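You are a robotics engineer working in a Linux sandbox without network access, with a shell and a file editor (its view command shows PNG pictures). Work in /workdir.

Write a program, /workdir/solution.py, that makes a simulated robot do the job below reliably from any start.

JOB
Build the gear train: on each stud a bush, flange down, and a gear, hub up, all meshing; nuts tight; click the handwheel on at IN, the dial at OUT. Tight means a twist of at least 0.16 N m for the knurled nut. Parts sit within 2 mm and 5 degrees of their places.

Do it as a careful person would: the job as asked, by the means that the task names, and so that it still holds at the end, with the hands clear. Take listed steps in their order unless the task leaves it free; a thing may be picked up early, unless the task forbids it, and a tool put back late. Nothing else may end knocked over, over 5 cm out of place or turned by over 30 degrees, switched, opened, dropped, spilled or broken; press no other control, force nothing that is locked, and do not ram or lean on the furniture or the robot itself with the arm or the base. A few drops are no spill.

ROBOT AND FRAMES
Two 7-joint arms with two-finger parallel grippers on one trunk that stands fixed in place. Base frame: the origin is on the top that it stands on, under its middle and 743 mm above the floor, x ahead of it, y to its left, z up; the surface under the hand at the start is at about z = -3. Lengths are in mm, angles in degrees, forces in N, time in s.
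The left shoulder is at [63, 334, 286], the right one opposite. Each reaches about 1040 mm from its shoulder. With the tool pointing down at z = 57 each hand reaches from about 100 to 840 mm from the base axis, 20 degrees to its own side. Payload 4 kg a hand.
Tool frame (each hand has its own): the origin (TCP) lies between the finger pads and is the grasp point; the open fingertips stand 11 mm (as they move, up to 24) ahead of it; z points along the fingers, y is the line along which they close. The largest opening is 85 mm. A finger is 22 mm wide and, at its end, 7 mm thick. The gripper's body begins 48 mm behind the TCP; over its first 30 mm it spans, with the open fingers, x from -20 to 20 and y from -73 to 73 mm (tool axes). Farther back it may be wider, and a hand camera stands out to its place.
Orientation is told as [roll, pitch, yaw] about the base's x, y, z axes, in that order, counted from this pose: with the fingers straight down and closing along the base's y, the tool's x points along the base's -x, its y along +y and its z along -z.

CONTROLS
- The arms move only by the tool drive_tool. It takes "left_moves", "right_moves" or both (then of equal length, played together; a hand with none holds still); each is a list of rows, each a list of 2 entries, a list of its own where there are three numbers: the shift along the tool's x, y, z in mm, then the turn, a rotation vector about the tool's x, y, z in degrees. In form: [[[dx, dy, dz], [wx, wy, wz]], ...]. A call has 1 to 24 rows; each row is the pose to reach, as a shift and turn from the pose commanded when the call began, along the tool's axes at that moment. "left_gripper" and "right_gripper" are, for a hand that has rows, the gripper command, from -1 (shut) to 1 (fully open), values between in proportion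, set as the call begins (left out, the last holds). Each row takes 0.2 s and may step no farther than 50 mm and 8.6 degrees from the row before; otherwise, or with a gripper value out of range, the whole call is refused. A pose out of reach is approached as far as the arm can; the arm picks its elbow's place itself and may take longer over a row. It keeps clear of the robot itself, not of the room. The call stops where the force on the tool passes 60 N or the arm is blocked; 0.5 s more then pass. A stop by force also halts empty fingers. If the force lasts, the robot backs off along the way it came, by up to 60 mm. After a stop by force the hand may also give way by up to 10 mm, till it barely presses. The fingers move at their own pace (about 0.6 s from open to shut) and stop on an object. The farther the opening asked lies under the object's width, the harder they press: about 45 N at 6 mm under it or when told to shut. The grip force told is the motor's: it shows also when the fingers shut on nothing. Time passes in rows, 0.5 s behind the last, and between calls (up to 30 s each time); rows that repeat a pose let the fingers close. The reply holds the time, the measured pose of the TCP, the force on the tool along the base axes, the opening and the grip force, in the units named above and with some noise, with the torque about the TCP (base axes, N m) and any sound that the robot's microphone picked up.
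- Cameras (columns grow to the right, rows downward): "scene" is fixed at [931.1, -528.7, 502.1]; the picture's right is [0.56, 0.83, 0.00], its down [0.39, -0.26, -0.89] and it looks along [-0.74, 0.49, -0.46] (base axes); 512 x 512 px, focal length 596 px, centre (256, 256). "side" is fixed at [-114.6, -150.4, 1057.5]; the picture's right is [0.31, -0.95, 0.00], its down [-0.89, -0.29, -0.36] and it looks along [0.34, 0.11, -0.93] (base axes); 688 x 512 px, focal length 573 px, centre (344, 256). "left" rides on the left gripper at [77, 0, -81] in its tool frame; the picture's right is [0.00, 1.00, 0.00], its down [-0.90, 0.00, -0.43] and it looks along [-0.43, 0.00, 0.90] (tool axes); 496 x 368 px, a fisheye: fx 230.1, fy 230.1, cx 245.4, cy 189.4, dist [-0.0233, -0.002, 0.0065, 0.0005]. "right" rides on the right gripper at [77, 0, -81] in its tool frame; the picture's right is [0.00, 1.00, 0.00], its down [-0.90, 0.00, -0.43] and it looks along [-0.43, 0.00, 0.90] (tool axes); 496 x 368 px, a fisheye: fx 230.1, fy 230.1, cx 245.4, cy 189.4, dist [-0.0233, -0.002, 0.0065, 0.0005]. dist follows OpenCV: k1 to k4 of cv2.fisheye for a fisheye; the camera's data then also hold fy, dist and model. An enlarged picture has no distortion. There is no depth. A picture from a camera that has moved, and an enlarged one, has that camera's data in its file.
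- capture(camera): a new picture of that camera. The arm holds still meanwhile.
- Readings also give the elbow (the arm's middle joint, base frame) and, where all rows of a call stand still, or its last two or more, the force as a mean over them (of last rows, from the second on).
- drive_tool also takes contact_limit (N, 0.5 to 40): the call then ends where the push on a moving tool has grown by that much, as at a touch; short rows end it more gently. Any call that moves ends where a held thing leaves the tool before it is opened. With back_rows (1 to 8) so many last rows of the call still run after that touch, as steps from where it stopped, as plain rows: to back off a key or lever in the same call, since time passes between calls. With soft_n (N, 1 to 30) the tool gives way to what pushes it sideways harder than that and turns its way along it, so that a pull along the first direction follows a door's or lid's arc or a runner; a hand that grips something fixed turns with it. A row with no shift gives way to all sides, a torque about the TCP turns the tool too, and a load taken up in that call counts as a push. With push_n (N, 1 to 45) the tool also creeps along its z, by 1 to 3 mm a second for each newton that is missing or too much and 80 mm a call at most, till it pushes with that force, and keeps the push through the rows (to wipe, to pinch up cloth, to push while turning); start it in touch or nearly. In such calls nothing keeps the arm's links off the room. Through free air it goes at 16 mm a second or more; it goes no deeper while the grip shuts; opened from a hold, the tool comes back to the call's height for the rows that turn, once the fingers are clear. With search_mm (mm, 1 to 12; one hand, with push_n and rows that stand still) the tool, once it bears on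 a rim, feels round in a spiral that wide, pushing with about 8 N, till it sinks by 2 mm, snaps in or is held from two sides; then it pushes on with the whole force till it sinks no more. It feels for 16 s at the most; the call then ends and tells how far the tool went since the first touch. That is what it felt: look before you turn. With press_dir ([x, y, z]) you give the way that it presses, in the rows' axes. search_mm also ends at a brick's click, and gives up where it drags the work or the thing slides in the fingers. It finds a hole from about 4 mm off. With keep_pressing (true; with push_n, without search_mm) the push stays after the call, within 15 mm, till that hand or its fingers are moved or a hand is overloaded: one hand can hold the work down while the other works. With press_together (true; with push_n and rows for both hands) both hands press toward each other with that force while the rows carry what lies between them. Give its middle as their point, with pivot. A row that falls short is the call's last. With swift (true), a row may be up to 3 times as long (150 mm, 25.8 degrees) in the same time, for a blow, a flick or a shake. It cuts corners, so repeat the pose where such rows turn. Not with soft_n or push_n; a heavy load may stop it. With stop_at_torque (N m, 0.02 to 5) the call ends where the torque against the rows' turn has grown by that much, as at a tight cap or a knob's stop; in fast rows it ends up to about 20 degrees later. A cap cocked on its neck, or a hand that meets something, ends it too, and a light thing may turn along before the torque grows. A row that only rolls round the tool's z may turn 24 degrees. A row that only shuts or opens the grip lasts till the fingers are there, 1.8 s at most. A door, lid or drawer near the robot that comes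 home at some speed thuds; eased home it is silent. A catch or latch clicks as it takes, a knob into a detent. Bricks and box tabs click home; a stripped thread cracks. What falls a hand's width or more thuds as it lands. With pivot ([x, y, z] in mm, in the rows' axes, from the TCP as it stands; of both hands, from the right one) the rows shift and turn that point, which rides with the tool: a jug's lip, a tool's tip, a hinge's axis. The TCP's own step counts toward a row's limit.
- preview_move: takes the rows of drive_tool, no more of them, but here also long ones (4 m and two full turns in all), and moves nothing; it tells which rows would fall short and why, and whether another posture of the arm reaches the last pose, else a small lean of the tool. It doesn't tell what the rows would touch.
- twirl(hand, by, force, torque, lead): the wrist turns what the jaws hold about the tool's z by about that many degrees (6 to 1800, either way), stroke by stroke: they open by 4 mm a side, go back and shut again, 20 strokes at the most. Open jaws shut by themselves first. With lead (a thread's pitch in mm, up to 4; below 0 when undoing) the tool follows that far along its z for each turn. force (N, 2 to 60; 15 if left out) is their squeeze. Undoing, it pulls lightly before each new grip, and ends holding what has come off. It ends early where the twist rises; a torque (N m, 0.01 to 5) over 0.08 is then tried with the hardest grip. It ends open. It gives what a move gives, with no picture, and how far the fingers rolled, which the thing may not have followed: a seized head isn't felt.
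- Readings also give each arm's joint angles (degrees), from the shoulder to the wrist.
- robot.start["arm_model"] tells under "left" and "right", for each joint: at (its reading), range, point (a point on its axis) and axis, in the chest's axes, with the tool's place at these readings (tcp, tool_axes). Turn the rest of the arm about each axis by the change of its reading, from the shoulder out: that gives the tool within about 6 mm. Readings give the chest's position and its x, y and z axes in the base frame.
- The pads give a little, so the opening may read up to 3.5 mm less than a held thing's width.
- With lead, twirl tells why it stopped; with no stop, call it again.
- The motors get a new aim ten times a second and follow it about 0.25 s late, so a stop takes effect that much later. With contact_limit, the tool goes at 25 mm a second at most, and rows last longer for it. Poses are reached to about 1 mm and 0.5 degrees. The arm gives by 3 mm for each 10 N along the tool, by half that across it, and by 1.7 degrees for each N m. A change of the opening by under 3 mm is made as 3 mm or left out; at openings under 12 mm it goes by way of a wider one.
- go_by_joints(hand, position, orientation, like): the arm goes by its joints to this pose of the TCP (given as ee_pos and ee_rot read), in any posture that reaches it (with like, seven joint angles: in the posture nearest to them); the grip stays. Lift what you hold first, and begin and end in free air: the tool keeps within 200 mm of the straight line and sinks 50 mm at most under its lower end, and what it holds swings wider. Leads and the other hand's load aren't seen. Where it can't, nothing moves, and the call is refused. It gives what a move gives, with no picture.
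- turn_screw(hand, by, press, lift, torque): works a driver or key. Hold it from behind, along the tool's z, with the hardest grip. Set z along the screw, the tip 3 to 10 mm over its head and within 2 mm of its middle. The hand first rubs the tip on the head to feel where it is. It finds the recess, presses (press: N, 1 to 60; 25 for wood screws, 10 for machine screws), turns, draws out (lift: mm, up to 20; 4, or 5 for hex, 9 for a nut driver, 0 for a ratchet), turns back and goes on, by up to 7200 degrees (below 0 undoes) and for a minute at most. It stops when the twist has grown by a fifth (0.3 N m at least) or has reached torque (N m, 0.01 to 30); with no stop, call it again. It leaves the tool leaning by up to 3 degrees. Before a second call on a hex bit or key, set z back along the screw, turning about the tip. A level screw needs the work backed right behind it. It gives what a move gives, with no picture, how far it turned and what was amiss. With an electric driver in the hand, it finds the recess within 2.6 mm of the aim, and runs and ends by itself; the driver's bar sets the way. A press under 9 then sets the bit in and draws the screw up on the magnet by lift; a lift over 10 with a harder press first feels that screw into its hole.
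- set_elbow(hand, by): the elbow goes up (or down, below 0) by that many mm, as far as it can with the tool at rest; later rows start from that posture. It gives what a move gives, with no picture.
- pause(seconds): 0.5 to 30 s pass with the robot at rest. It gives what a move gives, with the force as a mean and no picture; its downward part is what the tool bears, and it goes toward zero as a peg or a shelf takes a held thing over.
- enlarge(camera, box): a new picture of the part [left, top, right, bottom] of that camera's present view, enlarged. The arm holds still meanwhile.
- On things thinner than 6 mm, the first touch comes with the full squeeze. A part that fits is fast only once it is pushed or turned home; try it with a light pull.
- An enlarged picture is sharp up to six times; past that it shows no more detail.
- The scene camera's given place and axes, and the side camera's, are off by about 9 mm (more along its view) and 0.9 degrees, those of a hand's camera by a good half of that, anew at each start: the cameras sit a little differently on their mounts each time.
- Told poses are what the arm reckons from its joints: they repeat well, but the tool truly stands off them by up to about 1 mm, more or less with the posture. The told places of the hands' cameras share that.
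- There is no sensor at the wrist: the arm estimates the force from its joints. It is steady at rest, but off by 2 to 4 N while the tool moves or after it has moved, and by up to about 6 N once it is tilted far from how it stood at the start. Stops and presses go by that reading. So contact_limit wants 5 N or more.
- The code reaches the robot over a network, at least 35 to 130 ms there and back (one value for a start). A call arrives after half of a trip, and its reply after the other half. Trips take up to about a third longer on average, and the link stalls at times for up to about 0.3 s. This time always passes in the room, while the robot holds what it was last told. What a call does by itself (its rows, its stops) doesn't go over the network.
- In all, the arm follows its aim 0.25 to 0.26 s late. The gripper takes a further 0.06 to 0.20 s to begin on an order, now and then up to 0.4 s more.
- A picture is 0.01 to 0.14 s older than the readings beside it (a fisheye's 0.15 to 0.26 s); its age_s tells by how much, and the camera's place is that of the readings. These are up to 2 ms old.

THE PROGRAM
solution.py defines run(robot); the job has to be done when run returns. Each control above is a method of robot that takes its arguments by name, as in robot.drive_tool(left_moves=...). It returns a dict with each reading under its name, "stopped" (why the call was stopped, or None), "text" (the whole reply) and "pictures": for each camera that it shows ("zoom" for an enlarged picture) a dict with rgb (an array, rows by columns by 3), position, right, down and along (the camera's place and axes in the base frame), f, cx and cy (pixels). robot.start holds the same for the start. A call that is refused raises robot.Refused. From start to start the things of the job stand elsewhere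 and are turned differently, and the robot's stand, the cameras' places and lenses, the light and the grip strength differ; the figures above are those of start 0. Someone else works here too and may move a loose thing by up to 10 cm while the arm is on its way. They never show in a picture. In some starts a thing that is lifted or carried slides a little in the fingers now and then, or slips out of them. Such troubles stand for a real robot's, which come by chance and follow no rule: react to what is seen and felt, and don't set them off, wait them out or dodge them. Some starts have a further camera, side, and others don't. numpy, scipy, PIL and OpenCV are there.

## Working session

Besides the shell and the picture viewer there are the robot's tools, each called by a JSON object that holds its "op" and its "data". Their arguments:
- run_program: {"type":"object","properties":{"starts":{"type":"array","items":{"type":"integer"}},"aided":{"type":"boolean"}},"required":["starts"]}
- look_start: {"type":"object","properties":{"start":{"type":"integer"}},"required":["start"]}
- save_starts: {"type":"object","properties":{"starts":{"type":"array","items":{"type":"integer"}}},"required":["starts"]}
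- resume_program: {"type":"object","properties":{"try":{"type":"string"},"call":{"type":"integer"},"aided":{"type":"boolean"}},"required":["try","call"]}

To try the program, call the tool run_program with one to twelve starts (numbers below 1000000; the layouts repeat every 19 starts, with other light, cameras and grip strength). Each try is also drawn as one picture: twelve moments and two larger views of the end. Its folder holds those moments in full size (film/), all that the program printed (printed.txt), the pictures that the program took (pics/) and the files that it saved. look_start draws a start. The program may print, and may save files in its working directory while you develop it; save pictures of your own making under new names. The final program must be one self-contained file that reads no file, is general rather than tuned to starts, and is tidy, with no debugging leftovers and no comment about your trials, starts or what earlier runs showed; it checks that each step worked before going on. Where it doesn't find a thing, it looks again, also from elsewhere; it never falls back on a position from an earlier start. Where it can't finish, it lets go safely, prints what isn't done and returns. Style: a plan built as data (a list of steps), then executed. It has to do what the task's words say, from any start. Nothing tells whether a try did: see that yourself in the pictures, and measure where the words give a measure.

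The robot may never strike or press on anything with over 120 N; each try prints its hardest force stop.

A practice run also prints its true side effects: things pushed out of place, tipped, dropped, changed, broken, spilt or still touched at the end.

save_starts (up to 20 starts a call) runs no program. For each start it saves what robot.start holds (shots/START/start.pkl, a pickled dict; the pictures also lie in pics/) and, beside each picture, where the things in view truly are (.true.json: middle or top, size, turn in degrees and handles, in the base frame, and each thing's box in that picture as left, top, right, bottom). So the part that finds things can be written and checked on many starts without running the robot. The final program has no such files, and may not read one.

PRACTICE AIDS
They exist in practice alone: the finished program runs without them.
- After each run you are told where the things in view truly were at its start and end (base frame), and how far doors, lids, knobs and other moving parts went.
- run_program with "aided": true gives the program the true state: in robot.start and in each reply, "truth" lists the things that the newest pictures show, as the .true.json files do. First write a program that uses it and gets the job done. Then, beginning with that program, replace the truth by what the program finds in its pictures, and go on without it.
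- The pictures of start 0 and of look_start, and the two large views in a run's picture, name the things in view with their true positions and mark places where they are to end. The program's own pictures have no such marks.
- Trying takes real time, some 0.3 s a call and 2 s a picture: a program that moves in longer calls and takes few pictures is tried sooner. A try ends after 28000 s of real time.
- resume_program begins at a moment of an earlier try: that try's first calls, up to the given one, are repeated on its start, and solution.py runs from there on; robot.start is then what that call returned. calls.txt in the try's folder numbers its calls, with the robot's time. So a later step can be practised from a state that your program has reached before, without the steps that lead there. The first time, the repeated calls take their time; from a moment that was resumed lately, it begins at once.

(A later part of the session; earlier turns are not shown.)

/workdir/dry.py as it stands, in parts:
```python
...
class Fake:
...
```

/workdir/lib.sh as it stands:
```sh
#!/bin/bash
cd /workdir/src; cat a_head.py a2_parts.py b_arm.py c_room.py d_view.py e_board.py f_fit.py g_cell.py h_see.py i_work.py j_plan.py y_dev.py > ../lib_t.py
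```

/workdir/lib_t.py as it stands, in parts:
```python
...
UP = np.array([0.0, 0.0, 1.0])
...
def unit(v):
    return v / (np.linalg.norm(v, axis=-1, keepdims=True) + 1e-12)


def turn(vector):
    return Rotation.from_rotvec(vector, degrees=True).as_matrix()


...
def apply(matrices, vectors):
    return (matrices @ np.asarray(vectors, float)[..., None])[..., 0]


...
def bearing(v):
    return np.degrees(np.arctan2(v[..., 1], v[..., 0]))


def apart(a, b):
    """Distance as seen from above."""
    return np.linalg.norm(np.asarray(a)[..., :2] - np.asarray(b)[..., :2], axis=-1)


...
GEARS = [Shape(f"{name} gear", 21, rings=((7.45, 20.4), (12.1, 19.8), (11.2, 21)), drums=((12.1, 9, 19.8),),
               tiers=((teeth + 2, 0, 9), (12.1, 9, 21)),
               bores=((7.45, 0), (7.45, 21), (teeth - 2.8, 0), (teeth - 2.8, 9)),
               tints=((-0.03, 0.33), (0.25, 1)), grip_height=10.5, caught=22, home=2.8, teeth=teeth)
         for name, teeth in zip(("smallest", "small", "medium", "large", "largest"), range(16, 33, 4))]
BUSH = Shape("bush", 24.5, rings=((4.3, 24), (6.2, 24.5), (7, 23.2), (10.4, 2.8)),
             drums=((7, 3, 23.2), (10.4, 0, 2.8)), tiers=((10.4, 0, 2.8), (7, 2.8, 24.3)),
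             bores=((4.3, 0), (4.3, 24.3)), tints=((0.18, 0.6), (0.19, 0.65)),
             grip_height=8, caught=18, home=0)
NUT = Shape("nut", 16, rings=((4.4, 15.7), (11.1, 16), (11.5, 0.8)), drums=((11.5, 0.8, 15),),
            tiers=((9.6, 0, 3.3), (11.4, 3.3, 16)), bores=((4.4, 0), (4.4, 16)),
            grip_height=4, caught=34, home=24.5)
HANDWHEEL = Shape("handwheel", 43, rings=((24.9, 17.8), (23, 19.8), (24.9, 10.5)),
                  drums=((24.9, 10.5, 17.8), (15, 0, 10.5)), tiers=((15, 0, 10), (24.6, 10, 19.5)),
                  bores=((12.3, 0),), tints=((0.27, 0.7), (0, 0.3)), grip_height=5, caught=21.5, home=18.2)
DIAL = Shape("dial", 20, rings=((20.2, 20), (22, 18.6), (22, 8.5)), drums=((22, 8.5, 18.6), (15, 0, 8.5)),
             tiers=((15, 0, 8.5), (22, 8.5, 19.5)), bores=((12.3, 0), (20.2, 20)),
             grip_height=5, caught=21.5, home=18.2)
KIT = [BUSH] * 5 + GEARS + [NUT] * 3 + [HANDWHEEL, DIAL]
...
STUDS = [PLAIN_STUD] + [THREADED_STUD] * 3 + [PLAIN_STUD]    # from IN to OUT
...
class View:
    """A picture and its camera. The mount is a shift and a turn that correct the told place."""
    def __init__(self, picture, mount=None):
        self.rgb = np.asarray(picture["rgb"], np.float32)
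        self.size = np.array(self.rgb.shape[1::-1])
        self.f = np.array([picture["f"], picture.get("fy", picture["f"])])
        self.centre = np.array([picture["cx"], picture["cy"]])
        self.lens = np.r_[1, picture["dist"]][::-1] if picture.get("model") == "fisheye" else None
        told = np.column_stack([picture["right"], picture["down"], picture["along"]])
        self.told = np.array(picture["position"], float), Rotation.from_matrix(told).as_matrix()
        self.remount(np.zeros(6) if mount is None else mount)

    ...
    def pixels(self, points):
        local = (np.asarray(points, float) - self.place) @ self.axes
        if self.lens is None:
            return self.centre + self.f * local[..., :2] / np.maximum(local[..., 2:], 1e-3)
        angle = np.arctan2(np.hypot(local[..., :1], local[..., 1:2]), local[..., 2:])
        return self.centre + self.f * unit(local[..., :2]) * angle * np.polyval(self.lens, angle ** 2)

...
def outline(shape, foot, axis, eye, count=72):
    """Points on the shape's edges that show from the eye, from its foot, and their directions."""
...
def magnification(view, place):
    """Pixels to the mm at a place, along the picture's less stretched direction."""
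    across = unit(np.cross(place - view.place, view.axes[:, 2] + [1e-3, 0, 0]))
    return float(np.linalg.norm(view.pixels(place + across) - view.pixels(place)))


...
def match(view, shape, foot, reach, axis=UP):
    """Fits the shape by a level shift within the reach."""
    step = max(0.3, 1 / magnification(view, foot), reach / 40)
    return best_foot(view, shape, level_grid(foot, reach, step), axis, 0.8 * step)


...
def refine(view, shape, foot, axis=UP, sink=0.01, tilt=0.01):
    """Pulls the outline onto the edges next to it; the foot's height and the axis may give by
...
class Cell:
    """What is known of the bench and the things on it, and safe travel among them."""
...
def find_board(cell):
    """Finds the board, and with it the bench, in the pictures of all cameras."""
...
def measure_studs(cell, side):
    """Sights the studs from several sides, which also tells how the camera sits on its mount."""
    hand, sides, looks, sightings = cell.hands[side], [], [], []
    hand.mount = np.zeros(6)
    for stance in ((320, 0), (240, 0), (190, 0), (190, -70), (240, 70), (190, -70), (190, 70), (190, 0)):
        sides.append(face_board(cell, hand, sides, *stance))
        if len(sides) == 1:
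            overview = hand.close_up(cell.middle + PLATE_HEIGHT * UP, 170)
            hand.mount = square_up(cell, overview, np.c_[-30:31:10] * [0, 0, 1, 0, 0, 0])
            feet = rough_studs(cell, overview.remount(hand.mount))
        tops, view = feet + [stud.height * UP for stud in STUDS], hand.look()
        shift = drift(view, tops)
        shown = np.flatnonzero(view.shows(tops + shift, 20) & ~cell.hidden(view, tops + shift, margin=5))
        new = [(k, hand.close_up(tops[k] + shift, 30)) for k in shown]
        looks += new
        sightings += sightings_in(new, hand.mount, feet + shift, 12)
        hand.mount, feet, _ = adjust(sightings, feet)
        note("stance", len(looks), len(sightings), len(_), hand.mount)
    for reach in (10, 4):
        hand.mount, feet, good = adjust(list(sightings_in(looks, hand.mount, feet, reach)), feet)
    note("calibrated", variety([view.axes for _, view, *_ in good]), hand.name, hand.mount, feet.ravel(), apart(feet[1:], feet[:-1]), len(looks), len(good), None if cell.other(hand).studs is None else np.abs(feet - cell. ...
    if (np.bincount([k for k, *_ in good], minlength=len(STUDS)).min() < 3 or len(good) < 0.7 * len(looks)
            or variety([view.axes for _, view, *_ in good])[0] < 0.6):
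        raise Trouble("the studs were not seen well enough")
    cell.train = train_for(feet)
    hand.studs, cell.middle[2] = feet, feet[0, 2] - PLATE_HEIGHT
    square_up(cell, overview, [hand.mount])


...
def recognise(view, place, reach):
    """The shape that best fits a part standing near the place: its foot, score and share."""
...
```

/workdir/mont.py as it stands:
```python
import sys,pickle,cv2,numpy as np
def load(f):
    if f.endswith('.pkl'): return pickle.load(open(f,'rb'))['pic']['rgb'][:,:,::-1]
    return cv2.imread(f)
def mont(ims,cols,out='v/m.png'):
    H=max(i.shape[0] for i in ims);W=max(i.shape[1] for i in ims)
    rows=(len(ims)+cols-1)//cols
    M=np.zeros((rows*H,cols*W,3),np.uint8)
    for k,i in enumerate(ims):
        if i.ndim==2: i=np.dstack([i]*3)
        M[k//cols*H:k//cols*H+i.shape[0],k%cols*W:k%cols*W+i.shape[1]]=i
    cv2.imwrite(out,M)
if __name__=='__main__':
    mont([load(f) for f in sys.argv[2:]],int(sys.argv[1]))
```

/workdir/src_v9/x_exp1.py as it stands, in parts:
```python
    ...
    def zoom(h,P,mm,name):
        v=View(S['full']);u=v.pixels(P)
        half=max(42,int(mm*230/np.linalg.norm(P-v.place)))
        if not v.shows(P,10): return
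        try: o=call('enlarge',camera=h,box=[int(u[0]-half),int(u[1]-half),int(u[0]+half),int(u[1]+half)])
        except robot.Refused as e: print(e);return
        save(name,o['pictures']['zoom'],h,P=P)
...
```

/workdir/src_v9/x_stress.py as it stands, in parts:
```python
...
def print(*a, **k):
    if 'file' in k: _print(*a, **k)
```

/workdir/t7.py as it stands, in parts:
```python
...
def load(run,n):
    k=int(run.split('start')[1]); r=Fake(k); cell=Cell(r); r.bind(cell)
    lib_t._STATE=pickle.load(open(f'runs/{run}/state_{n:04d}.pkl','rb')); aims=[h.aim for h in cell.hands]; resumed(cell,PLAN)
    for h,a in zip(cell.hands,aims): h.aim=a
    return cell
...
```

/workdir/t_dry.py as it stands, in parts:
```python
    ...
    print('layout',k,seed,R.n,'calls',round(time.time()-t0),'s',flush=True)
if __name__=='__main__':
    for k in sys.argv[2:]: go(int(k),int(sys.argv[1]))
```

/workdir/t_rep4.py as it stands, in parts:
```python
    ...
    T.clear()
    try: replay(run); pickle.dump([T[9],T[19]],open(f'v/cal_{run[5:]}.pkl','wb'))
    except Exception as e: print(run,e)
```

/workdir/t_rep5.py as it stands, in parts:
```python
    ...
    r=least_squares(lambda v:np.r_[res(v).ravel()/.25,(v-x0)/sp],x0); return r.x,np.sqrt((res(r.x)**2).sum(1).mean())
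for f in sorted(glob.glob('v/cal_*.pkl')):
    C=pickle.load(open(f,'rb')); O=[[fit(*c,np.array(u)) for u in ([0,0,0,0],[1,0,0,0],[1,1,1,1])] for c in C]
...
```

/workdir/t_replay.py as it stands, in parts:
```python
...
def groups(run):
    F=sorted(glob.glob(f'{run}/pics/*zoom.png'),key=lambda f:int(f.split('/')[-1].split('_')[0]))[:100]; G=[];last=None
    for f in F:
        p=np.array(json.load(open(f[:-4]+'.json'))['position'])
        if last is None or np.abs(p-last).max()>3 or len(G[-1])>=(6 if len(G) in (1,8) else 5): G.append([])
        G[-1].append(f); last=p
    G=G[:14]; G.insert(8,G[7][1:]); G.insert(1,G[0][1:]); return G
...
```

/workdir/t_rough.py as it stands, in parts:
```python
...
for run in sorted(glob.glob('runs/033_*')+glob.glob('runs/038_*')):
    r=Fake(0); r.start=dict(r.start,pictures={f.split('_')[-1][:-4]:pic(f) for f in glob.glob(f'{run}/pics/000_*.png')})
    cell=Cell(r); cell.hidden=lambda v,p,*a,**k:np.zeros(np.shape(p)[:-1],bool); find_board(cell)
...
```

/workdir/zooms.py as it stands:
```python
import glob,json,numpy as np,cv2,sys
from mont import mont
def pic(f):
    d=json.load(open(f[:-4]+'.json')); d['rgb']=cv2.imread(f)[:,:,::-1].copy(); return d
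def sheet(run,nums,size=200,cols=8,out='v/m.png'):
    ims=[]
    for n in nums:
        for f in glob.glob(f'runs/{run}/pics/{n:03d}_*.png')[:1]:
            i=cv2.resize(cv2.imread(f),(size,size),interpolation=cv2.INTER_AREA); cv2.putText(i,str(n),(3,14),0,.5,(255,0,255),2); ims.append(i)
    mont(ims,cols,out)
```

```bash
cd /workdir && ./lib.sh && cat > t_rep6.py <<'E'
import sys,glob,json,pickle
from zooms import pic
import lib_t
from lib_t import *
from dry import Fake
LOG=[]
lib_t.note=lambda *a:LOG.append(a)
adj=lib_t.adjust; T=[]
def spy(s,g):
    o=adj(s,g); T.append(([(k,v.told,(p-v.centre)/v.f) for k,v,p,sc in o[2]],o[0],o[1])); return o
lib_t.adjust=spy
def replay(run):
    F=sorted(glob.glob(f'{run}/pics/*.png'),key=lambda f:int(f.split('/')[-1].split('_')[0]))
    F=F[next(i for i,f in enumerate(F) if 'zoom' in f):]
    r=Fake(0); r.start=dict(r.start,pictures={f.split('_')[-1][:-4]:pic(f) for f in glob.glob(f'{run}/pics/000_*.png')})
    cell=Cell(r); find_board(cell); out=[]
    lib_t.face_board=lambda *a:np.eye(3)
    def hidden(view,tops,*a,**k):
        from scipy.optimize import linear_sum_assignment as lsa
        Z=[]
        for f in F[:5]:
            if 'zoom' not in f: break
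            v=View(pic(f),H.mount)
            if np.abs(v.place-view.place).max()>3: break
            Z.append([(np.linalg.norm(v.pixels(t)-v.size/2)/magnification(v,t))**2 for t in tops])
        return ~np.isin(range(5),lsa(np.array(Z))[1])
    cell.hidden=hidden
    for side,H in enumerate(cell.hands):
        H.close_up=H.look=lambda *a:View(pic(F.pop(0)),H.mount)
        sh=View.shows; View.shows=lambda s,p,b=0:sh(s,p,0) if b!=20 else np.ones(5,bool)
        measure_studs(cell,side); out.append(T[-1]); View.shows=sh
        l=[l for l in LOG if l[0]=='calibrated'][-1]; print(run[5:],*l[1:4],*l[6:],flush=True)
        if len(sys.argv)==2: print(H.studs)
    pickle.dump(out,open(f'v/cal_{run[5:]}.pkl','wb'))
    return cell
if __name__=='__main__':
    for run in sys.argv[1:]:
        try: replay(run)
        except Exception as e: print(run,repr(e))
E
python t_rep6.py runs/049_start252; ls runs/049_start252 runs/049_start252/film | head -30; cat shots/5/pics/*.true.json 2>/dev/null | head -c 600; ls shots shots/5
```

```text
049_start252 [ 5.4  36.07 36.78] left [ 0.28 -4.21 -2.49  0.81 -0.43  0.2 ] 40 40 None
[[242.78 262.01  14.68]
 [262.11 222.1   14.68]
 [238.46 179.89  14.68]
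 [265.16 135.02  14.68]
 [244.73  82.61  14.68]]
049_start252 [ 5.29 37.65 37.93] right [ 2.61  3.72  3.94 -0.58  0.15 -0.4 ] 40 40 [0.32 0.73 0.81]
[[242.95 261.72  15.49]
 [262.18 221.76  15.49]
 [238.36 179.54  15.49]
 [265.03 134.38  15.49]
 [244.41  81.88  15.49]]
runs/049_start252:
calls.txt
film
film.png
pics
printed.txt
solution.py

runs/049_start252/film:
00_0s.png
01_54s.png
02_110s.png
03_174s.png
04_287s.png
05_449s.png
06_688s.png
07_899s.png
08_1110s.png
09_1321s.png
10_1795s.png
11_2130s.png
{"time_s": 0.0, "things": [{"name": "gear bush", "centre": [378.0, 593.0, 6.0], "size": [21.0, 21.0, 25.0], "yaw": -12.0, "tilt": 0, "foot_top_z": [-6.0, 19.0], "box": [224, 100, 237, 113]}, {"name": "smallest train gear", "centre": [104.0, 96.0, 5.0], "size": [35.0, 35.0, 21.0], "yaw": 112.0, "tilt": 0, "foot_top_z": [-6.0, 15.0], "box": [21, 18, 32, 35]}, {"name": "gear bush", "centre": [465.0, 354.0, 6.0], "size": [21.0, 21.0, 25.0], "yaw": 32.0, "tilt": 0, "foot_top_z": [-6.0, 19.0], "box": [103, 155, 116, 168]}, {"name": "large train gear", "centre": [97.0, -127.0, 5.0], "size": [59.0, 59shots:
0
1
10
11
12
13
14
15
16
17
18
19
2
20
21
22
23
24
25
26
27
28
29
3
30
31
32
33
34
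35
36
37
38
39
4
40
41
42
43
44
45
46
47
48
49
5
50
51
52
53
54
55
56
57
58
59
6
60
61
62
63
64
65
66
67
68
69
7
70
71
72
73
74
75
8
9

shots/5:
pics
start.pkl
```

```bash
cd /workdir && cat > t_252b.py <<'E'
import json,glob
from lib_t import *
from zooms import pic
from mont import mont
M=dict(l=np.array([0.28,-4.21,-2.49,0.81,-0.43,0.2]),r=np.array([2.61,3.72,3.94,-0.58,0.15,-0.4]))
def V(n,h): return View(pic(glob.glob(f'runs/049_start252/pics/{n}_*.png')[0]),M[h])
def draw(v,f):
    im=np.uint8(v.rgb[:,:,::-1].clip(0,255)**.7*255**.3).copy()
    for p in v.pixels(f+outline(DIAL,f,UP,v.place)[0]): cv2.circle(im,tuple(np.int32(p.round())),1,(0,255,0),-1)
    return im[:380,60:440]
ims=[]
for h,a,b,f0 in (('l',1072,1077,[152,-256]),('r',1105,1110,[440,0]),('r',1136,1142,[440,0])):
    v=V(a,h); s,f,sc,_=recognise(v,np.r_[f0,-8.5],14); print(a,s.name,f,sc); ims.append(draw(v,f))
    v=V(b,h); g,sc=match(v,DIAL,f,5); print(b,g,sc,refine(v,DIAL,g),refine(v,DIAL,g,sink=5)); ims.append(draw(v,refine(v,DIAL,g)[0]))
mont([ims[i] for i in (0,2,4,1,3,5)],3,'v/m252.png')
E
python t_252b.py; grep -n "def recognise" -A22 src/*.py
```

```text
1072 dial [ 154.4  -253.17   -8.5 ] 0.600920265068236
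1077 [ 156.2  -252.57   -8.5 ] 0.47352914464849777 (array([ 156.12, -252.7 ,   -8.5 ]), array([0., 0., 1.]), 0.37714285714285717) (array([ 156.2 , -252.75,   -8.41]), array([0., 0., 1.]), 0.38857142857142857)
1105 dial [425.44  -6.94  -8.5 ] 0.5181752563307036
1110 [426.64  -6.94  -8.5 ] 0.56406505053386 (array([426.79,  -6.72,  -8.51]), array([-0.,  0.,  1.]), 0.3942857142857143) (array([425.49,  -6.88, -10.19]), array([-0.,  0.,  1.]), 0.5142857142857142)
1136 dial [450.81  11.53  -8.5 ] 0.752203343863458
1142 [449.31   9.73  -8.5 ] 0.5798645976977786 (array([449.44,   9.12,  -8.5 ]), array([0., 0., 1.]), 0.4114285714285714) (array([450.72,  10.48, -10.6 ]), array([0., 0., 1.]), 0.5714285714285714)
src/h_see.py:260:def recognise(view, place, reach):
src/h_see.py-261-    """The shape that best fits a part standing near the place: its foot, score and share."""
src/h_see.py-262-    kinds = [BUSH, GEARS[0], NUT, HANDWHEEL, DIAL]
src/h_see.py-263-    fits = [match(view, shape, place, reach) for shape in kinds]
src/h_see.py-264-    shape, (foot, score) = max(zip(kinds, fits), key=lambda pair: pair[1][1])
src/h_see.py-265-    foot, _, share = refine(view, shape, foot)
src/h_see.py-266-    if shape.teeth:
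src/h_see.py-267-        shape = max(GEARS, key=lambda gear: toothing(view, gear, foot))
src/h_see.py-268-    note("recognise", shape.name, foot, np.array([f[1] for f in fits]), share); keep("cand", view, place=place, foot=foot)
src/h_see.py-269-    return shape, foot, score, share
src/h_see.py-270-
src/h_see.py-271-
src/h_see.py-272-def odd_spots(cell, hand):
src/h_see.py-273-    """Yields the places where the hand's camera shows something unknown; forgets parts that are gone."""
src/h_see.py-274-    grid, odd = blemishes(cell, hand.look())
src/h_see.py-275-    for part in list(cell.parts):
src/h_see.py-276-        there = odd[apart(grid, part.foot) < part.shape.radius + 16]
src/h_see.py-277-        if len(there) and 0 <= there.min() and there.max() < 0.6:
src/h_see.py-278-            cell.parts.remove(part)
src/h_see.py-279-    for _ in range(25):
src/h_see.py-280-        for part in cell.parts:
src/h_see.py-281-            odd[apart(grid, part.foot) < part.shape.radius + 16] = 0
src/h_see.py-282-        if odd.max() < 0.9:
--
src/x_exp2.py:1:def recognise(view, place, odd):
src/x_exp2.py-2-    keep('cand', view, place=place, odd=odd)
src/x_exp2.py-3-    P = [p for p in true_parts() if apart(p.foot, place) < p.shape.radius + 8]
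src/x_exp2.py-4-    note('cand', place, odd, [p.shape.name for p in P])
src/x_exp2.py-5-    return P[0] if P else None
src/x_exp2.py-6-def run(robot):
src/x_exp2.py-7-    cell = Cell(robot)
src/x_exp2.py-8-    find_board(cell); note(cell.middle, cell.yaw)
src/x_exp2.py-9-    for h in cell.hands: measure_studs(cell, h); note(cell.middle, cell.yaw)
src/x_exp2.py-10-    choose_gears(cell); note([g.name for g in cell.train])
src/x_exp2.py-11-    global blemishes
src/x_exp2.py-12-    b = blemishes
src/x_exp2.py-13-    def blemishes(cell, view):
src/x_exp2.py-14-        g, o = b(cell, view); keep('wide', view, odd=np.float16(o), centre=g[len(g)//2, len(g)//2]); return g, o
src/x_exp2.py-15-    survey(cell)
```

View /workdir/v/m252.png

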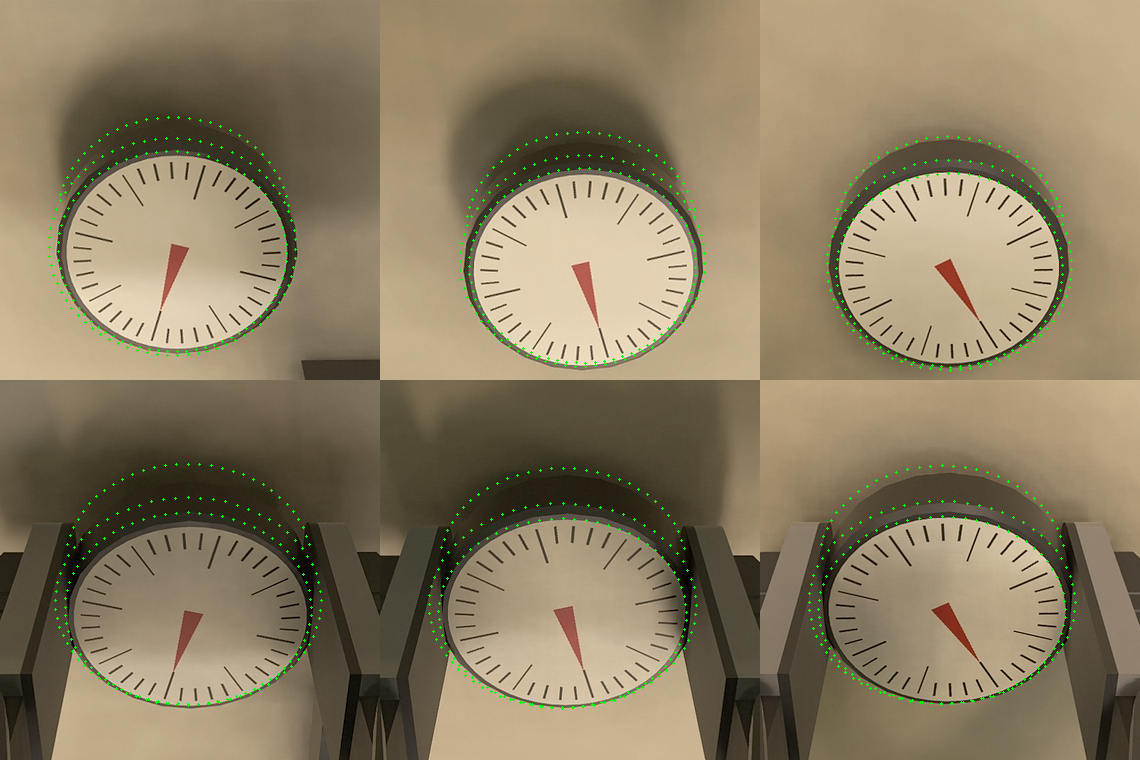

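```bash
cd /workdir && (python t_rep6.py runs/047_* > o1.txt 2>&1 & python t_rep6.py runs/049_* > o2.txt 2>&1; wait); cat o1.txt o2.txt | cut -c1-150
```

```text
047_start243 [ 5.1  36.83 37.15] left [-1.05 -1.49 -6.69 -0.1   0.37  0.86] 39 39 None
047_start243 [ 5.17 36.43 36.59] right [-1.16 -0.1   1.17  0.35 -0.22 -0.17] 40 40 [0.18 0.12 0.3 ]
047_start244 [ 5.1  34.25 34.98] left [ 1.18 -0.74 -4.53  0.09  0.24 -0.06] 39 39 None
047_start244 [ 6.57 34.44 35.37] right [ -5.27  -0.69 -15.79   0.01   0.53  -0.1 ] 40 40 [0.55 0.12 0.03]
047_start245 [ 5.12 37.81 38.16] left [ 2.56  2.76 -6.59  0.    0.66  0.43] 40 40 None
047_start245 [ 5.12 39.52 39.64] right [ 5.29 -2.67  4.12  0.05 -0.09 -0.74] 40 40 [0.25 0.83 0.09]
047_start246 [ 4.8  37.77 37.95] left [ 6.42 -0.44 -5.27 -0.19  0.   -0.77] 39 39 None
047_start246 [ 5.99 39.82 39.91] right [ 2.91  0.87  3.38 -0.75 -0.66  0.51] 40 40 [0.72 0.38 0.3 ]
047_start247 [ 4.86 36.86 37.12] left [ 0.96 -3.01  1.63  0.12  0.59  0.09] 39 39 None
047_start247 [ 5.14 35.63 35.84] right [-2.81  5.51  4.36 -0.51  0.01 -0.24] 40 40 [0.44 0.39 0.13]
047_start248 [ 4.4  37.52 37.57] left [ 5.94 -3.3   1.4   0.5   0.02  0.4 ] 38 38 None
047_start248 [ 5.11 32.47 34.03] right [ 3.24 -0.83 -5.13  0.5  -0.69  0.  ] 39 39 [0.66 0.23 0.06]
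047_start249 [ 5.04 37.24 37.36] left [ 0.82 -0.63 13.1   0.3  -0.05 -0.41] 38 38 None
047_start249 [ 6.71 36.08 36.75] right [-1.29  0.18 -1.9   0.39  0.1   0.3 ] 40 40 [0.21 0.06 0.  ]
047_start250 [ 4.98 34.81 35.56] left [-6.8  -3.13 -0.14 -0.58  0.13  0.04] 40 40 None
047_start250 [ 4.96 37.78 37.9 ] right [-5.92  0.    4.83 -0.02  0.14 -0.42] 39 39 [0.68 0.91 0.06]
047_start251 [ 4.79 37.8  37.99] left [ 1.19 -2.74 -6.35  0.19  0.26  0.36] 39 39 None
047_start251 [ 5.29 36.85 37.22] right [ 4.63 -2.22 -5.28 -0.24 -0.17 -0.3 ] 40 40 [0.22 0.06 0.2 ]
047_start255 [ 5.14 34.82 35.32] left [-0.93 -0.47 -1.86 -0.07 -0.31  0.42] 39 39 None
047_start255 [ 5.73 38.1  38.35] right [ 3.14  0.11  4.54  0.11 -0.09 -0.21] 39 39 [1.51 1.27 0.13]
049_start252 [ 5.4  36.07 36.78] left [ 0.28 -4.21 -2.49  0.81 -0.43  0.2 ] 40 40 None
049_start252 [ 5.29 37.65 37.93] right [ 2.61  3.72  3.94 -0.58  0.15 -0.4 ] 40 40 [0.32 0.73 0.81]
049_start253 [ 5.93 37.48 37.82] left [-0.42 -5.5   0.45  0.28 -0.01 -0.12] 39 39 None
049_start253 [ 4.82 36.4  36.73] right [-4.09  5.74 -8.26  0.18 -0.15  0.12] 39 39 [1.01 1.12 0.37]
049_start254 [ 6.03 33.45 34.42] left [ 0.94  2.98  2.1  -0.46  0.12  0.32] 40 40 None
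049_start254 [ 6.48 37.78 38.17] right [-1.15  3.37  0.16  0.39  0.   -0.  ] 40 40 [0.1  0.45 0.03]
049_start256 [ 5.16 36.5  36.77] left [-3.15 -1.6   1.75  0.49 -0.26 -0.23] 39 39 None
049_start256 [ 6.68 34.66 35.51] right [-1.99  4.48  5.31 -0.04  0.52  0.38] 40 40 [0.59 0.88 0.07]
049_start257 [ 5.08 36.74 37.18] left [ 2.79  1.63 -9.46  0.01  0.63 -0.08] 40 40 None
049_start257 [ 5.1  37.62 38.13] right [ 1.96  2.78  3.61 -0.03  0.48  0.7 ] 40 40 [0.78 0.74 0.7 ]
049_start258 [ 4.71 37.   37.14] left [-3.59  1.94  9.4  -0.32  0.06  0.74] 38 38 None
049_start258 [ 6.58 37.49 37.95] right [  2.7   -0.96 -13.45   0.19  -0.01  -0.13] 40 40 [0.57 0.32 0.29]
049_start259 [ 4.91 35.53 35.91] left [ 1.97 -1.12  3.23 -0.2   0.06  0.4 ] 39 39 None
049_start259 [ 6.47 36.45 37.02] right [ 1.04  5.06 -5.73  0.01  0.16  0.42] 40 40 [0.38 0.52 0.37]
049_start260 [ 6.07 38.74 39.08] left [ 0.27  0.85 -1.91  0.04  0.57  0.02] 40 40 None
049_start260 [ 4.96 34.95 36.22] right [ 1.29 -0.13 -7.18  0.31 -0.19  0.31] 40 40 [0.69 0.37 0.64]
049_start261 [ 5.95 39.78 39.85] left [ 1.4  -5.98 -8.45 -0.03 -0.02 -0.12] 40 40 None
049_start261 [ 5.26 33.7  34.61] right [ 1.3   2.81 -1.02  0.32  0.1  -0.05] 40 40 [0.61 0.75 0.34]
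```

```bash
cd /workdir && cat > t_dial.py <<'E'
import json,glob,pickle,sys
from lib_t import *
import lib_t; lib_t.note=lib_t.keep=lambda *a,**k:None
from zooms import pic
def free(v,shape,z0):
    ray=v.axes@np.r_[(v.size/2-v.centre)/v.f,1]; R=[]
    for z in z0+np.arange(-6,4.1,1):
        c=v.place+ray*((z+13-v.place[2])/ray[2])-13*UP; f,s=match(v,shape,c,14); R.append((s,f))
    s,f=max(R,key=lambda r:r[0]); f,_,sh=refine(v,shape,f,sink=5); return f,s,sh
def cases():
  for run in sorted(glob.glob('runs/047_*')+glob.glob('runs/049_*')):
    C=pickle.load(open(f'v/cal_{run[5:]}.pkl','rb')); bench=C[1][2][0,2]-24
    F=sorted(glob.glob(f'{run}/pics/*.png'),key=lambda f:int(f.split('/')[-1].split('_')[0]))[-4:]
    P=[pic(f) for f in F]
    def miss(h):
        v=View(P[3],C[h][1]); return apart(free(v,DIAL,C[h][2][0,2]+18.2)[0],C[h][2][4])
    h=min((0,1),key=miss)
    yield run,[View(p,C[h][1]) for p in P],bench,C[h][2][4],h
if __name__=='__main__':
  A=[]
  for run,V,bench,stud,h in cases():
    a,b,d=free(V[0],DIAL,bench),free(V[1],DIAL,bench),free(V[3],DIAL,stud[2]+18.2)
    g,sc=match(V[1],DIAL,np.r_[b[0][:2],bench],5); g=refine(V[1],DIAL,g)[0]; x=-unit(V[1].axes[:,2]*[1,1,0])
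    print(run[-3:],h,'dz',np.array([a[0][2]-bench,b[0][2]-bench]),'final',d[0]-stud-18.2*UP,'scores',np.array([a[1],b[1],d[1]]),'fixed-z fit: dx',round((g-b[0])@x,2),round(sc,2),flush=True)
    A.append((run,V,bench,stud,h,a[0],b[0],d[0]))
  pickle.dump(A,open('v/dials.pkl','wb'))
E
python t_dial.py
```

```text
243 1 dz [-0.69  0.02] final [-0.59 -0.07 -1.16] scores [0.85 0.8  0.89] fixed-z fit: dx -0.01 0.79
244 1 dz [-0.79 -0.42] final [ 0.08  0.16 -0.3 ] scores [0.91 0.79 0.85] fixed-z fit: dx 0.28 0.74
245 0 dz [-0.92 -0.53] final [ 0.33 -0.21 -0.64] scores [0.92 0.8  0.86] fixed-z fit: dx 0.33 0.76
246 0 dz [-0.01  0.37] final [-0.28 -0.48  0.04] scores [0.92 0.84 0.84] fixed-z fit: dx -0.26 0.82
247 1 dz [-0.74 -0.55] final [-0.45 -0.12 -0.95] scores [0.92 0.81 0.87] fixed-z fit: dx 0.36 0.79
248 0 dz [-0.76 -0.94] final [ 0.46  1.03 -0.99] scores [0.85 0.74 0.88] fixed-z fit: dx 0.68 0.69
249 1 dz [-0.89 -0.37] final [-0.44  0.5  -0.69] scores [0.87 0.77 0.9 ] fixed-z fit: dx 0.24 0.76
250 0 dz [-0.95 -0.77] final [ 0.56 -0.56 -0.7 ] scores [0.9  0.82 0.87] fixed-z fit: dx 0.55 0.73
251 0 dz [-0.68 -0.37] final [-0.09  0.06 -0.05] scores [0.92 0.8  0.83] fixed-z fit: dx 0.28 0.78
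255 1 dz [-1.4  -0.52] final [-0.53 -0.   -0.86] scores [0.91 0.76 0.9 ] fixed-z fit: dx 0.36 0.75
252 0 dz [-3.83 -3.58] final [ 1.53  1.55 -2.18] scores [0.93 0.84 0.87] fixed-z fit: dx 3.31 0.53
253 0 dz [-0.49  0.15] final [ 0.13 -0.12 -0.65] scores [0.84 0.76 0.86] fixed-z fit: dx -0.11 0.71
254 0 dz [-1.03 -1.1 ] final [ 0.51  0.69 -1.23] scores [0.89 0.85 0.87] fixed-z fit: dx 0.68 0.81
256 1 dz [-1.16 -0.97] final [ 1.08 -0.25 -1.18] scores [0.89 0.76 0.83] fixed-z fit: dx 0.65 0.71
257 0 dz [-1.73 -1.28] final [ 0.26 -0.26 -0.69] scores [0.91 0.79 0.85] fixed-z fit: dx 0.83 0.71
258 0 dz [-0.99 -0.46] final [ 1.73 -0.84 -0.82] scores [0.91 0.82 0.83] fixed-z fit: dx 0.34 0.82
259 0 dz [-1.36 -1.08] final [-0.41  0.16 -0.98] scores [0.86 0.75 0.9 ] fixed-z fit: dx 0.71 0.7
260 0 dz [-0.7  -0.15] final [ 0.13 -0.   -1.26] scores [0.88 0.78 0.88] fixed-z fit: dx 0.08 0.78
261 1 dz [-0.84 -0.83] final [-0.93 -0.93 -1.09] scores [0.86 0.76 0.81] fixed-z fit: dx 0.56 0.69
```

```bash
cd /workdir && sed "s|v/cal_\*.pkl|v/cal_04[79]*.pkl|" t_rep5.py > t_rep7.py && python t_rep7.py
```

```text
243 [0.37 0.37 0.36] 0.0 [ 0.1 -0.6 -0.6 -0.3] | [0.19 0.19 0.18] 0.1 [ 0.2 -0.4  0.9 -0.4] | [0.3  0.3  0.31]
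244 [0.11 0.11 0.1 ] -0.3 [-0.4 -0.2 -0.6  0.1] | [0.15 0.15 0.14] -0.3 [-0.2 -1.1 -0.6 -0.3] | [0.55 0.55 0.59]
245 [0.13 0.13 0.12] 0.2 [ 0.2 -1.2 -0.9 -0.3] | [0.35 0.35 0.34] 0.3 [ 0.6 -0.9 -0.6 -0.6] | [0.81 0.83 0.84]
246 [0.45 0.45 0.44] 0.0 [ 0.   1.  -2.3 -0.3] | [0.14 0.13 0.13] -0.3 [-0.3  1.3 -0.4  0.1] | [0.71 0.71 0.67]
247 [0.12 0.12 0.12] 0.0 [ 0.  -0.4 -0.8  0. ] | [0.15 0.15 0.14] -0.0 [-0.1  0.6 -1.3 -0.1] | [0.44 0.43 0.43]
248 [0.16 0.16 0.16] -0.0 [ 0.   0.2 -0.1 -0. ] | [0.13 0.13 0.13] 0.1 [ 0.1  0.8 -0.1 -0.2] | [0.65 0.65 0.64]
249 [0.18 0.18 0.18] 0.1 [ 0.1 -1.   0.3  0.2] | [0.14 0.14 0.13] 0.1 [ 0.2 -0.3 -0.4 -0.3] | [0.22 0.23 0.22]
250 [0.19 0.18 0.17] -0.3 [-0.5  0.1 -1.7  0.3] | [0.23 0.23 0.22] 0.1 [ 0.1  0.  -1.2 -0.3] | [0.9  0.86 0.84]
251 [0.2  0.19 0.18] -0.6 [-0.6  0.8 -0.6  0.1] | [0.15 0.15 0.15] -0.0 [ 0.   0.3 -0.4 -0.1] | [0.22 0.27 0.29]
255 [0.51 0.5  0.47] -0.8 [-0.9 -1.6 -2.8  0.3] | [0.13 0.13 0.12] -0.1 [-0.2 -0.3 -0.7 -0. ] | [1.53 1.64 1.65]
252 [0.44 0.44 0.41] 0.3 [ 0.7 -2.8  1.4 -1. ] | [0.14 0.14 0.13] -0.1 [-0.1  1.  -1.7  0.1] | [0.82 0.88 0.96]
253 [0.25 0.25 0.23] 0.3 [ 0.4  1.2  2.  -0.3] | [0.15 0.15 0.14] 0.0 [-0.   0.9 -0.4  0.2] | [1.13 1.11 1.09]
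254 [0.16 0.15 0.15] -0.0 [ 0.1 -0.8 -1.1 -0.3] | [0.16 0.15 0.15] -0.4 [-0.5  0.5 -0.1  0. ] | [0.46 0.52 0.52]
256 [0.13 0.13 0.13] -0.1 [-0.   0.2  0.2 -0.2] | [0.18 0.18 0.17] 0.2 [ 0.3 -0.6  0.8 -0.5] | [0.88 0.86 0.85]
257 [0.26 0.26 0.25] 0.2 [ 0.2 -0.5  0.7 -0. ] | [0.16 0.16 0.16] 0.1 [ 0.  -1.9  0.4 -0. ] | [0.79 0.79 0.78]
258 [0.37 0.36 0.36] -0.2 [-0.2  0.4  0.3  0.3] | [0.17 0.17 0.17] -0.3 [-0.3  0.1 -0.3 -0.1] | [0.57 0.59 0.55]
259 [0.18 0.18 0.17] -0.0 [-0.1 -0.1 -1.1  0.1] | [0.16 0.16 0.15] -0.1 [-0.1 -1.4 -0.6 -0.1] | [0.51 0.52 0.49]
260 [0.23 0.23 0.23] 0.2 [ 0.4 -1.1  0.4 -0.4] | [0.25 0.25 0.24] 0.3 [ 0.3  1.5  1.4 -0.1] | [0.71 0.7  0.68]
261 [0.16 0.15 0.14] -0.7 [-0.7  0.8 -0.9  0.1] | [0.17 0.17 0.16] 0.2 [ 0.4 -0.2 -0.2 -0.5] | [0.75 0.81 0.84]
```

```bash
cd /workdir && cat > t_rep8.py <<'E'
import glob,pickle,sys
from lib_t import *
H=np.array([s.height for s in STUDS])
EYE=np.array([[0,1,0],[-.903,0,-.43],[-.43,0,.903]]).T
for f in sorted(glob.glob('v/cal_04[79]*.pkl')):
  for h,(S,m,feet) in enumerate(pickle.load(open(f,'rb'))):
    K=np.array([s[0] for s in S]); P=np.array([s[1][0] for s in S]); A=np.array([s[1][1] for s in S]); U=np.array([s[2] for s in S])
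    tops=(feet+np.c_[H]*UP)[K]; place=P+A@m[:3]; ray=unit(apply(A@turn(m[3:]),np.c_[U,np.ones(len(U))])); d=tops-place; miss=ray*np.sum(d*ray,1)[:,None]-d
    G=np.cumsum(np.r_[0,np.abs(np.diff(P,axis=0)).max(1)>3])
    lean=[int(round(np.degrees(np.arccos(min(1,-(A[G==g][0]@EYE.T)[2,2]))))) for g in range(G.max()+1)]
    print(f[-7:-4],h,lean,round(np.sqrt((miss**2).sum(1).mean()),2),end='\n' if h else '   ')
    if (f[-7:-4],h) in (('252',0),('255',0),('246',0)):
        print()
        for g in range(G.max()+1): print('      ',lean[g],bearing(A[G==g][0][:,0]).round(),P[G==g][0].round(),miss[G==g].mean(0))
E
python t_rep8.py
```

```text
243 0 [25, 0, 50, 0, 50, 0, 0, 0] 0.37   243 1 [0, 0, 50, 50, 0, 0, 0, 0] 0.19
244 0 [25, 0, 50, 0, 50, 0, 0, 0] 0.11   244 1 [0, 0, 50, 50, 0, 0, 50, 0] 0.15
245 0 [25, 0, 50, 0, 50, 0, 0, 0] 0.13   245 1 [0, 0, 25, 50, 0, 0, 0] 0.35
246 0 [25, 0, 50, 0, 50, 0, 0, 0] 0.45   
       25 180.0 [415.   7. 370.] [-0.49 -0.12 -0.02]
       0 -2.0 [430. 114. 267.] [-0.28  0.51 -0.21]
       50 -32.0 [374. -74. 268.] [0.09 0.21 0.11]
       0 -122.0 [426. -31. 222.] [-0.13 -0.23 -0.04]
       50 178.0 [501. 107. 268.] [ 0.2   0.2  -0.17]
       0 118.0 [286. -26. 222.] [0.47 0.13 0.39]
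       0 118.0 [425. -31. 222.] [ 0.06 -0.28 -0.06]
       0 -62.0 [499.  48. 222.] [ 0.06 -0.26  0.03]
246 1 [0, 0, 50, 50, 50, 0, 0, 0] 0.14
247 0 [25, 0, 50, 0, 50, 0, 0, 0] 0.12   247 1 [0, 0, 50, 50, 0, 0, 0, 0] 0.15
248 0 [25, 0, 50, 0, 50, 0, 0, 0] 0.16   248 1 [0, 0, 50, 25, 0, 0, 50, 0] 0.13
249 0 [25, 0, 50, 0, 50, 0, 0, 0] 0.18   249 1 [0, 0, 50, 50, 0, 0, 0, 50] 0.14
250 0 [25, 0, 50, 0, 0, 50, 0, 0] 0.19   250 1 [0, 0, 50, 50, 0, 0, 0, 0] 0.23
251 0 [25, 0, 50, 0, 50, 0, 0, 0] 0.2   251 1 [50, 0, 0, 50, 0, 0, 0, 0] 0.15
255 0 [25, 0, 50, 0, 50, 0, 0, 0] 0.51   
       25 -180.0 [224.  12. 370.] [-0.17 -0.22 -0.04]
       0 -2.0 [222. 128. 266.] [ 0.03  0.3  -0.13]
       50 -2.0 [217. -54. 223.] [0.49 0.18 0.15]
       0 -92.0 [231.  24. 222.] [-0.83  0.24  0.2 ]
       50 148.0 [341. 107. 269.] [ 0.35  0.07 -0.27]
       0 88.0 [ 67.  31. 221.] [ 0.37 -0.17  0.29]
       0 118.0 [217. -15. 222.] [-0.32 -0.19 -0.06]
       0 118.0 [147. -13. 222.] [-0.11 -0.13 -0.06]
255 1 [0, 25, 50, 0, 50, 0, 0, 50] 0.13
252 0 [25, 25, 0, 50, 0, 50, 0, 50] 0.44   
       25 -90.0 [253. 160. 369.] [-0.32 -0.49  0.01]
       25 91.0 [236. 170. 290.] [-0.2   0.16 -0.  ]
       0 31.0 [197. 240. 222.] [ 0.12  0.2  -0.04]
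       50 91.0 [336. 242. 268.] [-0.15  0.3  -0.05]
       0 -179.0 [241.  -3. 266.] [0.38 0.05 0.04]
       50 151.0 [285. 328. 268.] [ 0.56 -0.34  0.21]
       0 91.0 [158.  98. 222.] [ 0.04  0.03 -0.01]
       50 -29.0 [190.  83. 268.] [-0.32 -0.02 -0.1 ]
252 1 [25, 0, 50, 0, 0, 0, 50, 0] 0.14
253 0 [25, 0, 50, 0, 50, 0, 0, 50] 0.25   253 1 [25, 0, 50, 0, 50, 0, 0, 0] 0.15
254 0 [25, 0, 50, 50, 0, 50, 0, 0] 0.15   254 1 [0, 0, 50, 0, 50, 0, 0, 50] 0.16
256 0 [25, 0, 50, 0, 50, 0, 0, 0] 0.13   256 1 [0, 0, 50, 50, 0, 0, 0, 50] 0.18
257 0 [25, 0, 50, 0, 50, 0, 0, 0] 0.26   257 1 [0, 0, 50, 50, 0, 0, 0, 0] 0.16
258 0 [25, 0, 50, 0, 50, 0, 0, 0] 0.36   258 1 [0, 0, 50, 0, 50, 0, 0, 50] 0.17
259 0 [25, 0, 50, 0, 50, 0, 0, 0] 0.18   259 1 [0, 0, 50, 50, 0, 0, 0, 50] 0.15
260 0 [25, 0, 50, 0, 50, 0, 0, 50] 0.23   260 1 [25, 0, 50, 0, 50, 0, 0, 0] 0.25
261 0 [25, 0, 50, 0, 50, 0, 0, 50] 0.16   261 1 [25, 0, 50, 0, 50, 0, 0, 0] 0.17
```

```bash
cd /workdir && cat > t_grips.py <<'E'
import json,glob,pickle,sys
from lib_t import *
import lib_t; lib_t.note=lib_t.keep=lambda *a,**k:None
from zooms import pic
A=[]
for run in sorted(glob.glob(f'runs/{sys.argv[1]}_*')):
    C=pickle.load(open(f'v/cal_{run[5:]}.pkl','rb')); bench=C[1][2][0,2]-24
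    F=sorted(glob.glob(f'{run}/pics/*zoom.png'),key=lambda f:int(f.split('/')[-1].split('_')[0]))
    J=[json.load(open(f[:-3]+'json')) for f in F]; line={0:[],1:[]}
    for i,j in enumerate(J[:-1]):
        if j['position'][2]-bench<122 and abs(j['along'][2]+.903)<.01:
            p=pic(F[i]); tcp=np.array(j['position'])+77*unit(np.array(j['along'])*[1,1,0]); R=[]
            for h in (0,1):
                v=View(p,C[h][1]); z=C[h][2][0,2]-24
                for s in (BUSH,GEARS[0],NUT,HANDWHEEL,DIAL):
                    for dz in (-3,-1.5,0,1.5):
                        f,sc=match(v,s,np.r_[tcp[:2],z+dz],4); R.append((sc-.08*apart(f,tcp)-.03*abs(dz),h,s,f,sc,v,z))
            _,h,s,f,sc,v,z=max(R,key=lambda r:r[0]); g=refine(v,s,f,sink=5)[0]
            line[h].append(f"{s.name[0] if not s.teeth else 'g'}{g[2]-z:+.1f}")
            A.append((run,F[i-1:i+2],h,KIT.index(s),tcp,z,bench,C[h][1],g))
    print(run[-3:],'L',*line[0],' R',*line[1],flush=True)
pickle.dump(A,open(f'v/grips_{sys.argv[1]}.pkl','wb'))
E
(python t_grips.py 047 > o1.txt 2>&1 & python t_grips.py 049 > o2.txt 2>&1; wait); cat o1.txt o2.txt
```

```text
243 L b-1.0 n-0.4 n-0.2 h-1.5  R b-0.8 b-1.1 b-0.8 b-0.6 g-1.3 g-1.1 g-1.8 g-0.9 g-1.1 n-0.5 d+0.0
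244 L b-0.4 b-0.6 b-0.8 g-1.1 g+0.1 g-1.3 g-1.6 n-0.2  R b-1.9 b-1.8 g+0.6 n+0.1 n+0.1 h-1.2 d-0.4
245 L b-1.3 b-1.6 g-1.3 g+0.0 g-1.1 g-0.4 n-0.1 n+0.3 h-1.1 d-0.4  R b-1.6 b-1.6 b-1.6 g-1.7 n-0.5
246 L b-0.9 g-1.6 g-1.5 g-1.3 n-0.1 d+0.1  R b-0.9 b-0.8 b-0.8 b-1.2 g-1.1 g-1.5 n+0.0 n+0.2 h-1.2
247 L g-1.2 n-0.0 n-0.3  R b-1.1 b-1.0 b-1.0 b-0.7 b-0.8 g-1.5 g-1.4 g-1.4 g-1.4 n+0.0 n-0.3 h-1.3 d-0.6
248 L b-1.0 b-1.3 g-1.1 g-1.7 h-1.1 h-1.3 d-1.0  R b-1.3 b-1.0 b-0.8 b-0.9 b-1.0 g-1.6 g-0.8 g-1.2 n+0.2 n+0.6 n+0.1
249 L b-0.7 b-0.9 b-0.9 g-1.7  R b-0.7 b-1.0 g-1.0 g-0.5 g-1.1 g-1.5 n-0.3 n-0.2 n-0.3 h-1.4 d-0.3
250 L b+2.3 g-1.4 n-0.3 n-0.3 h-1.2 d-0.7  R b-1.0 b-0.6 b-0.9 b-1.0 g-1.1 g-1.3 g-0.7 g+0.4 n+0.1
251 L b-0.7 b-0.5 b-0.6 b-0.6 g-1.1 g-1.2 g-1.0 g-1.1 n-0.0 n-0.0 n+0.2 d-0.2  R b-1.0 g-1.3 h-0.5
255 L b+0.2 b-0.4 g-0.2 g-0.6 n+0.7 n+0.0  R b-0.8 b-1.5 b-1.5 b-0.8 g-1.9 g-1.8 g-1.3 n-1.0 h-1.6 d-0.5
252 L b-2.6 b-2.6 b-3.3 g-3.3 n-1.6 h-2.0 d-2.1 d-2.7 d-2.6  R b-0.0 b-0.7 b-0.6 g-0.9 g-1.2 g-1.2 g-1.3 g-1.4 g-1.2 n+0.6 n-0.3 h-0.9
253 L b-1.3 b-1.5 b-1.7 b-1.7 g-1.9 g-1.6 g-1.7 g-1.6 d-0.1  R b-1.4 b-0.4 g-0.7 n+0.1 n+0.2 n+0.4 h-1.2
254 L b-1.2 g-1.8 g-1.8 g-1.6 d-1.1  R b-0.6 b-0.5 b-0.6 b-0.6 g-1.2 g-1.3 g-1.2 n+0.4 n+0.2 n+0.3 h-0.6
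256 L b-1.0 b-0.9 b-1.1 g-1.4 g-1.3  R b-1.0 b-0.9 g-0.8 g-1.7 g-1.4 n-0.2 n-0.4 n-0.1 h-1.2 d-1.0
257 L b-2.0 b-1.8 b-2.3 b-2.2 g-1.2 g-1.8 g-1.1 g-1.3 n+0.8 n+0.1 n-0.3 h-1.7 d-0.6  R b-0.7 g-1.4 n-0.5 n-0.3
258 L b-1.3 b-0.8 g-1.6 g-1.7 g-1.1 n-0.8 n-0.2 d-0.8  R b-0.9 b-1.8 b-1.3 b-1.1 g-1.4 g-1.7 g-1.8 n+0.1 h-1.2
259 L n-0.9 h-1.1 d-0.7  R b-1.2 b-1.2 b-1.2 b-1.2 b-1.4 g-1.3 g-1.6 g-1.5 g-0.8 g-1.0 n-0.4 n-0.3
260 L b-1.2 b-1.3 b-0.9 g-1.5 g-1.6 n-0.4 n-0.8 n-0.3 h-1.3 d-0.7  R b-1.1 b-1.3 g-1.4 g-2.0 g-2.1 g-1.8
261 L b-0.3 b-0.2 b-0.3 b-0.4 g-0.8 g-0.8 g-0.0 g-0.8 n-0.0 n-0.2 n+0.3 h-0.8  R b-1.3 g-2.1 g-1.4 d-0.8
```

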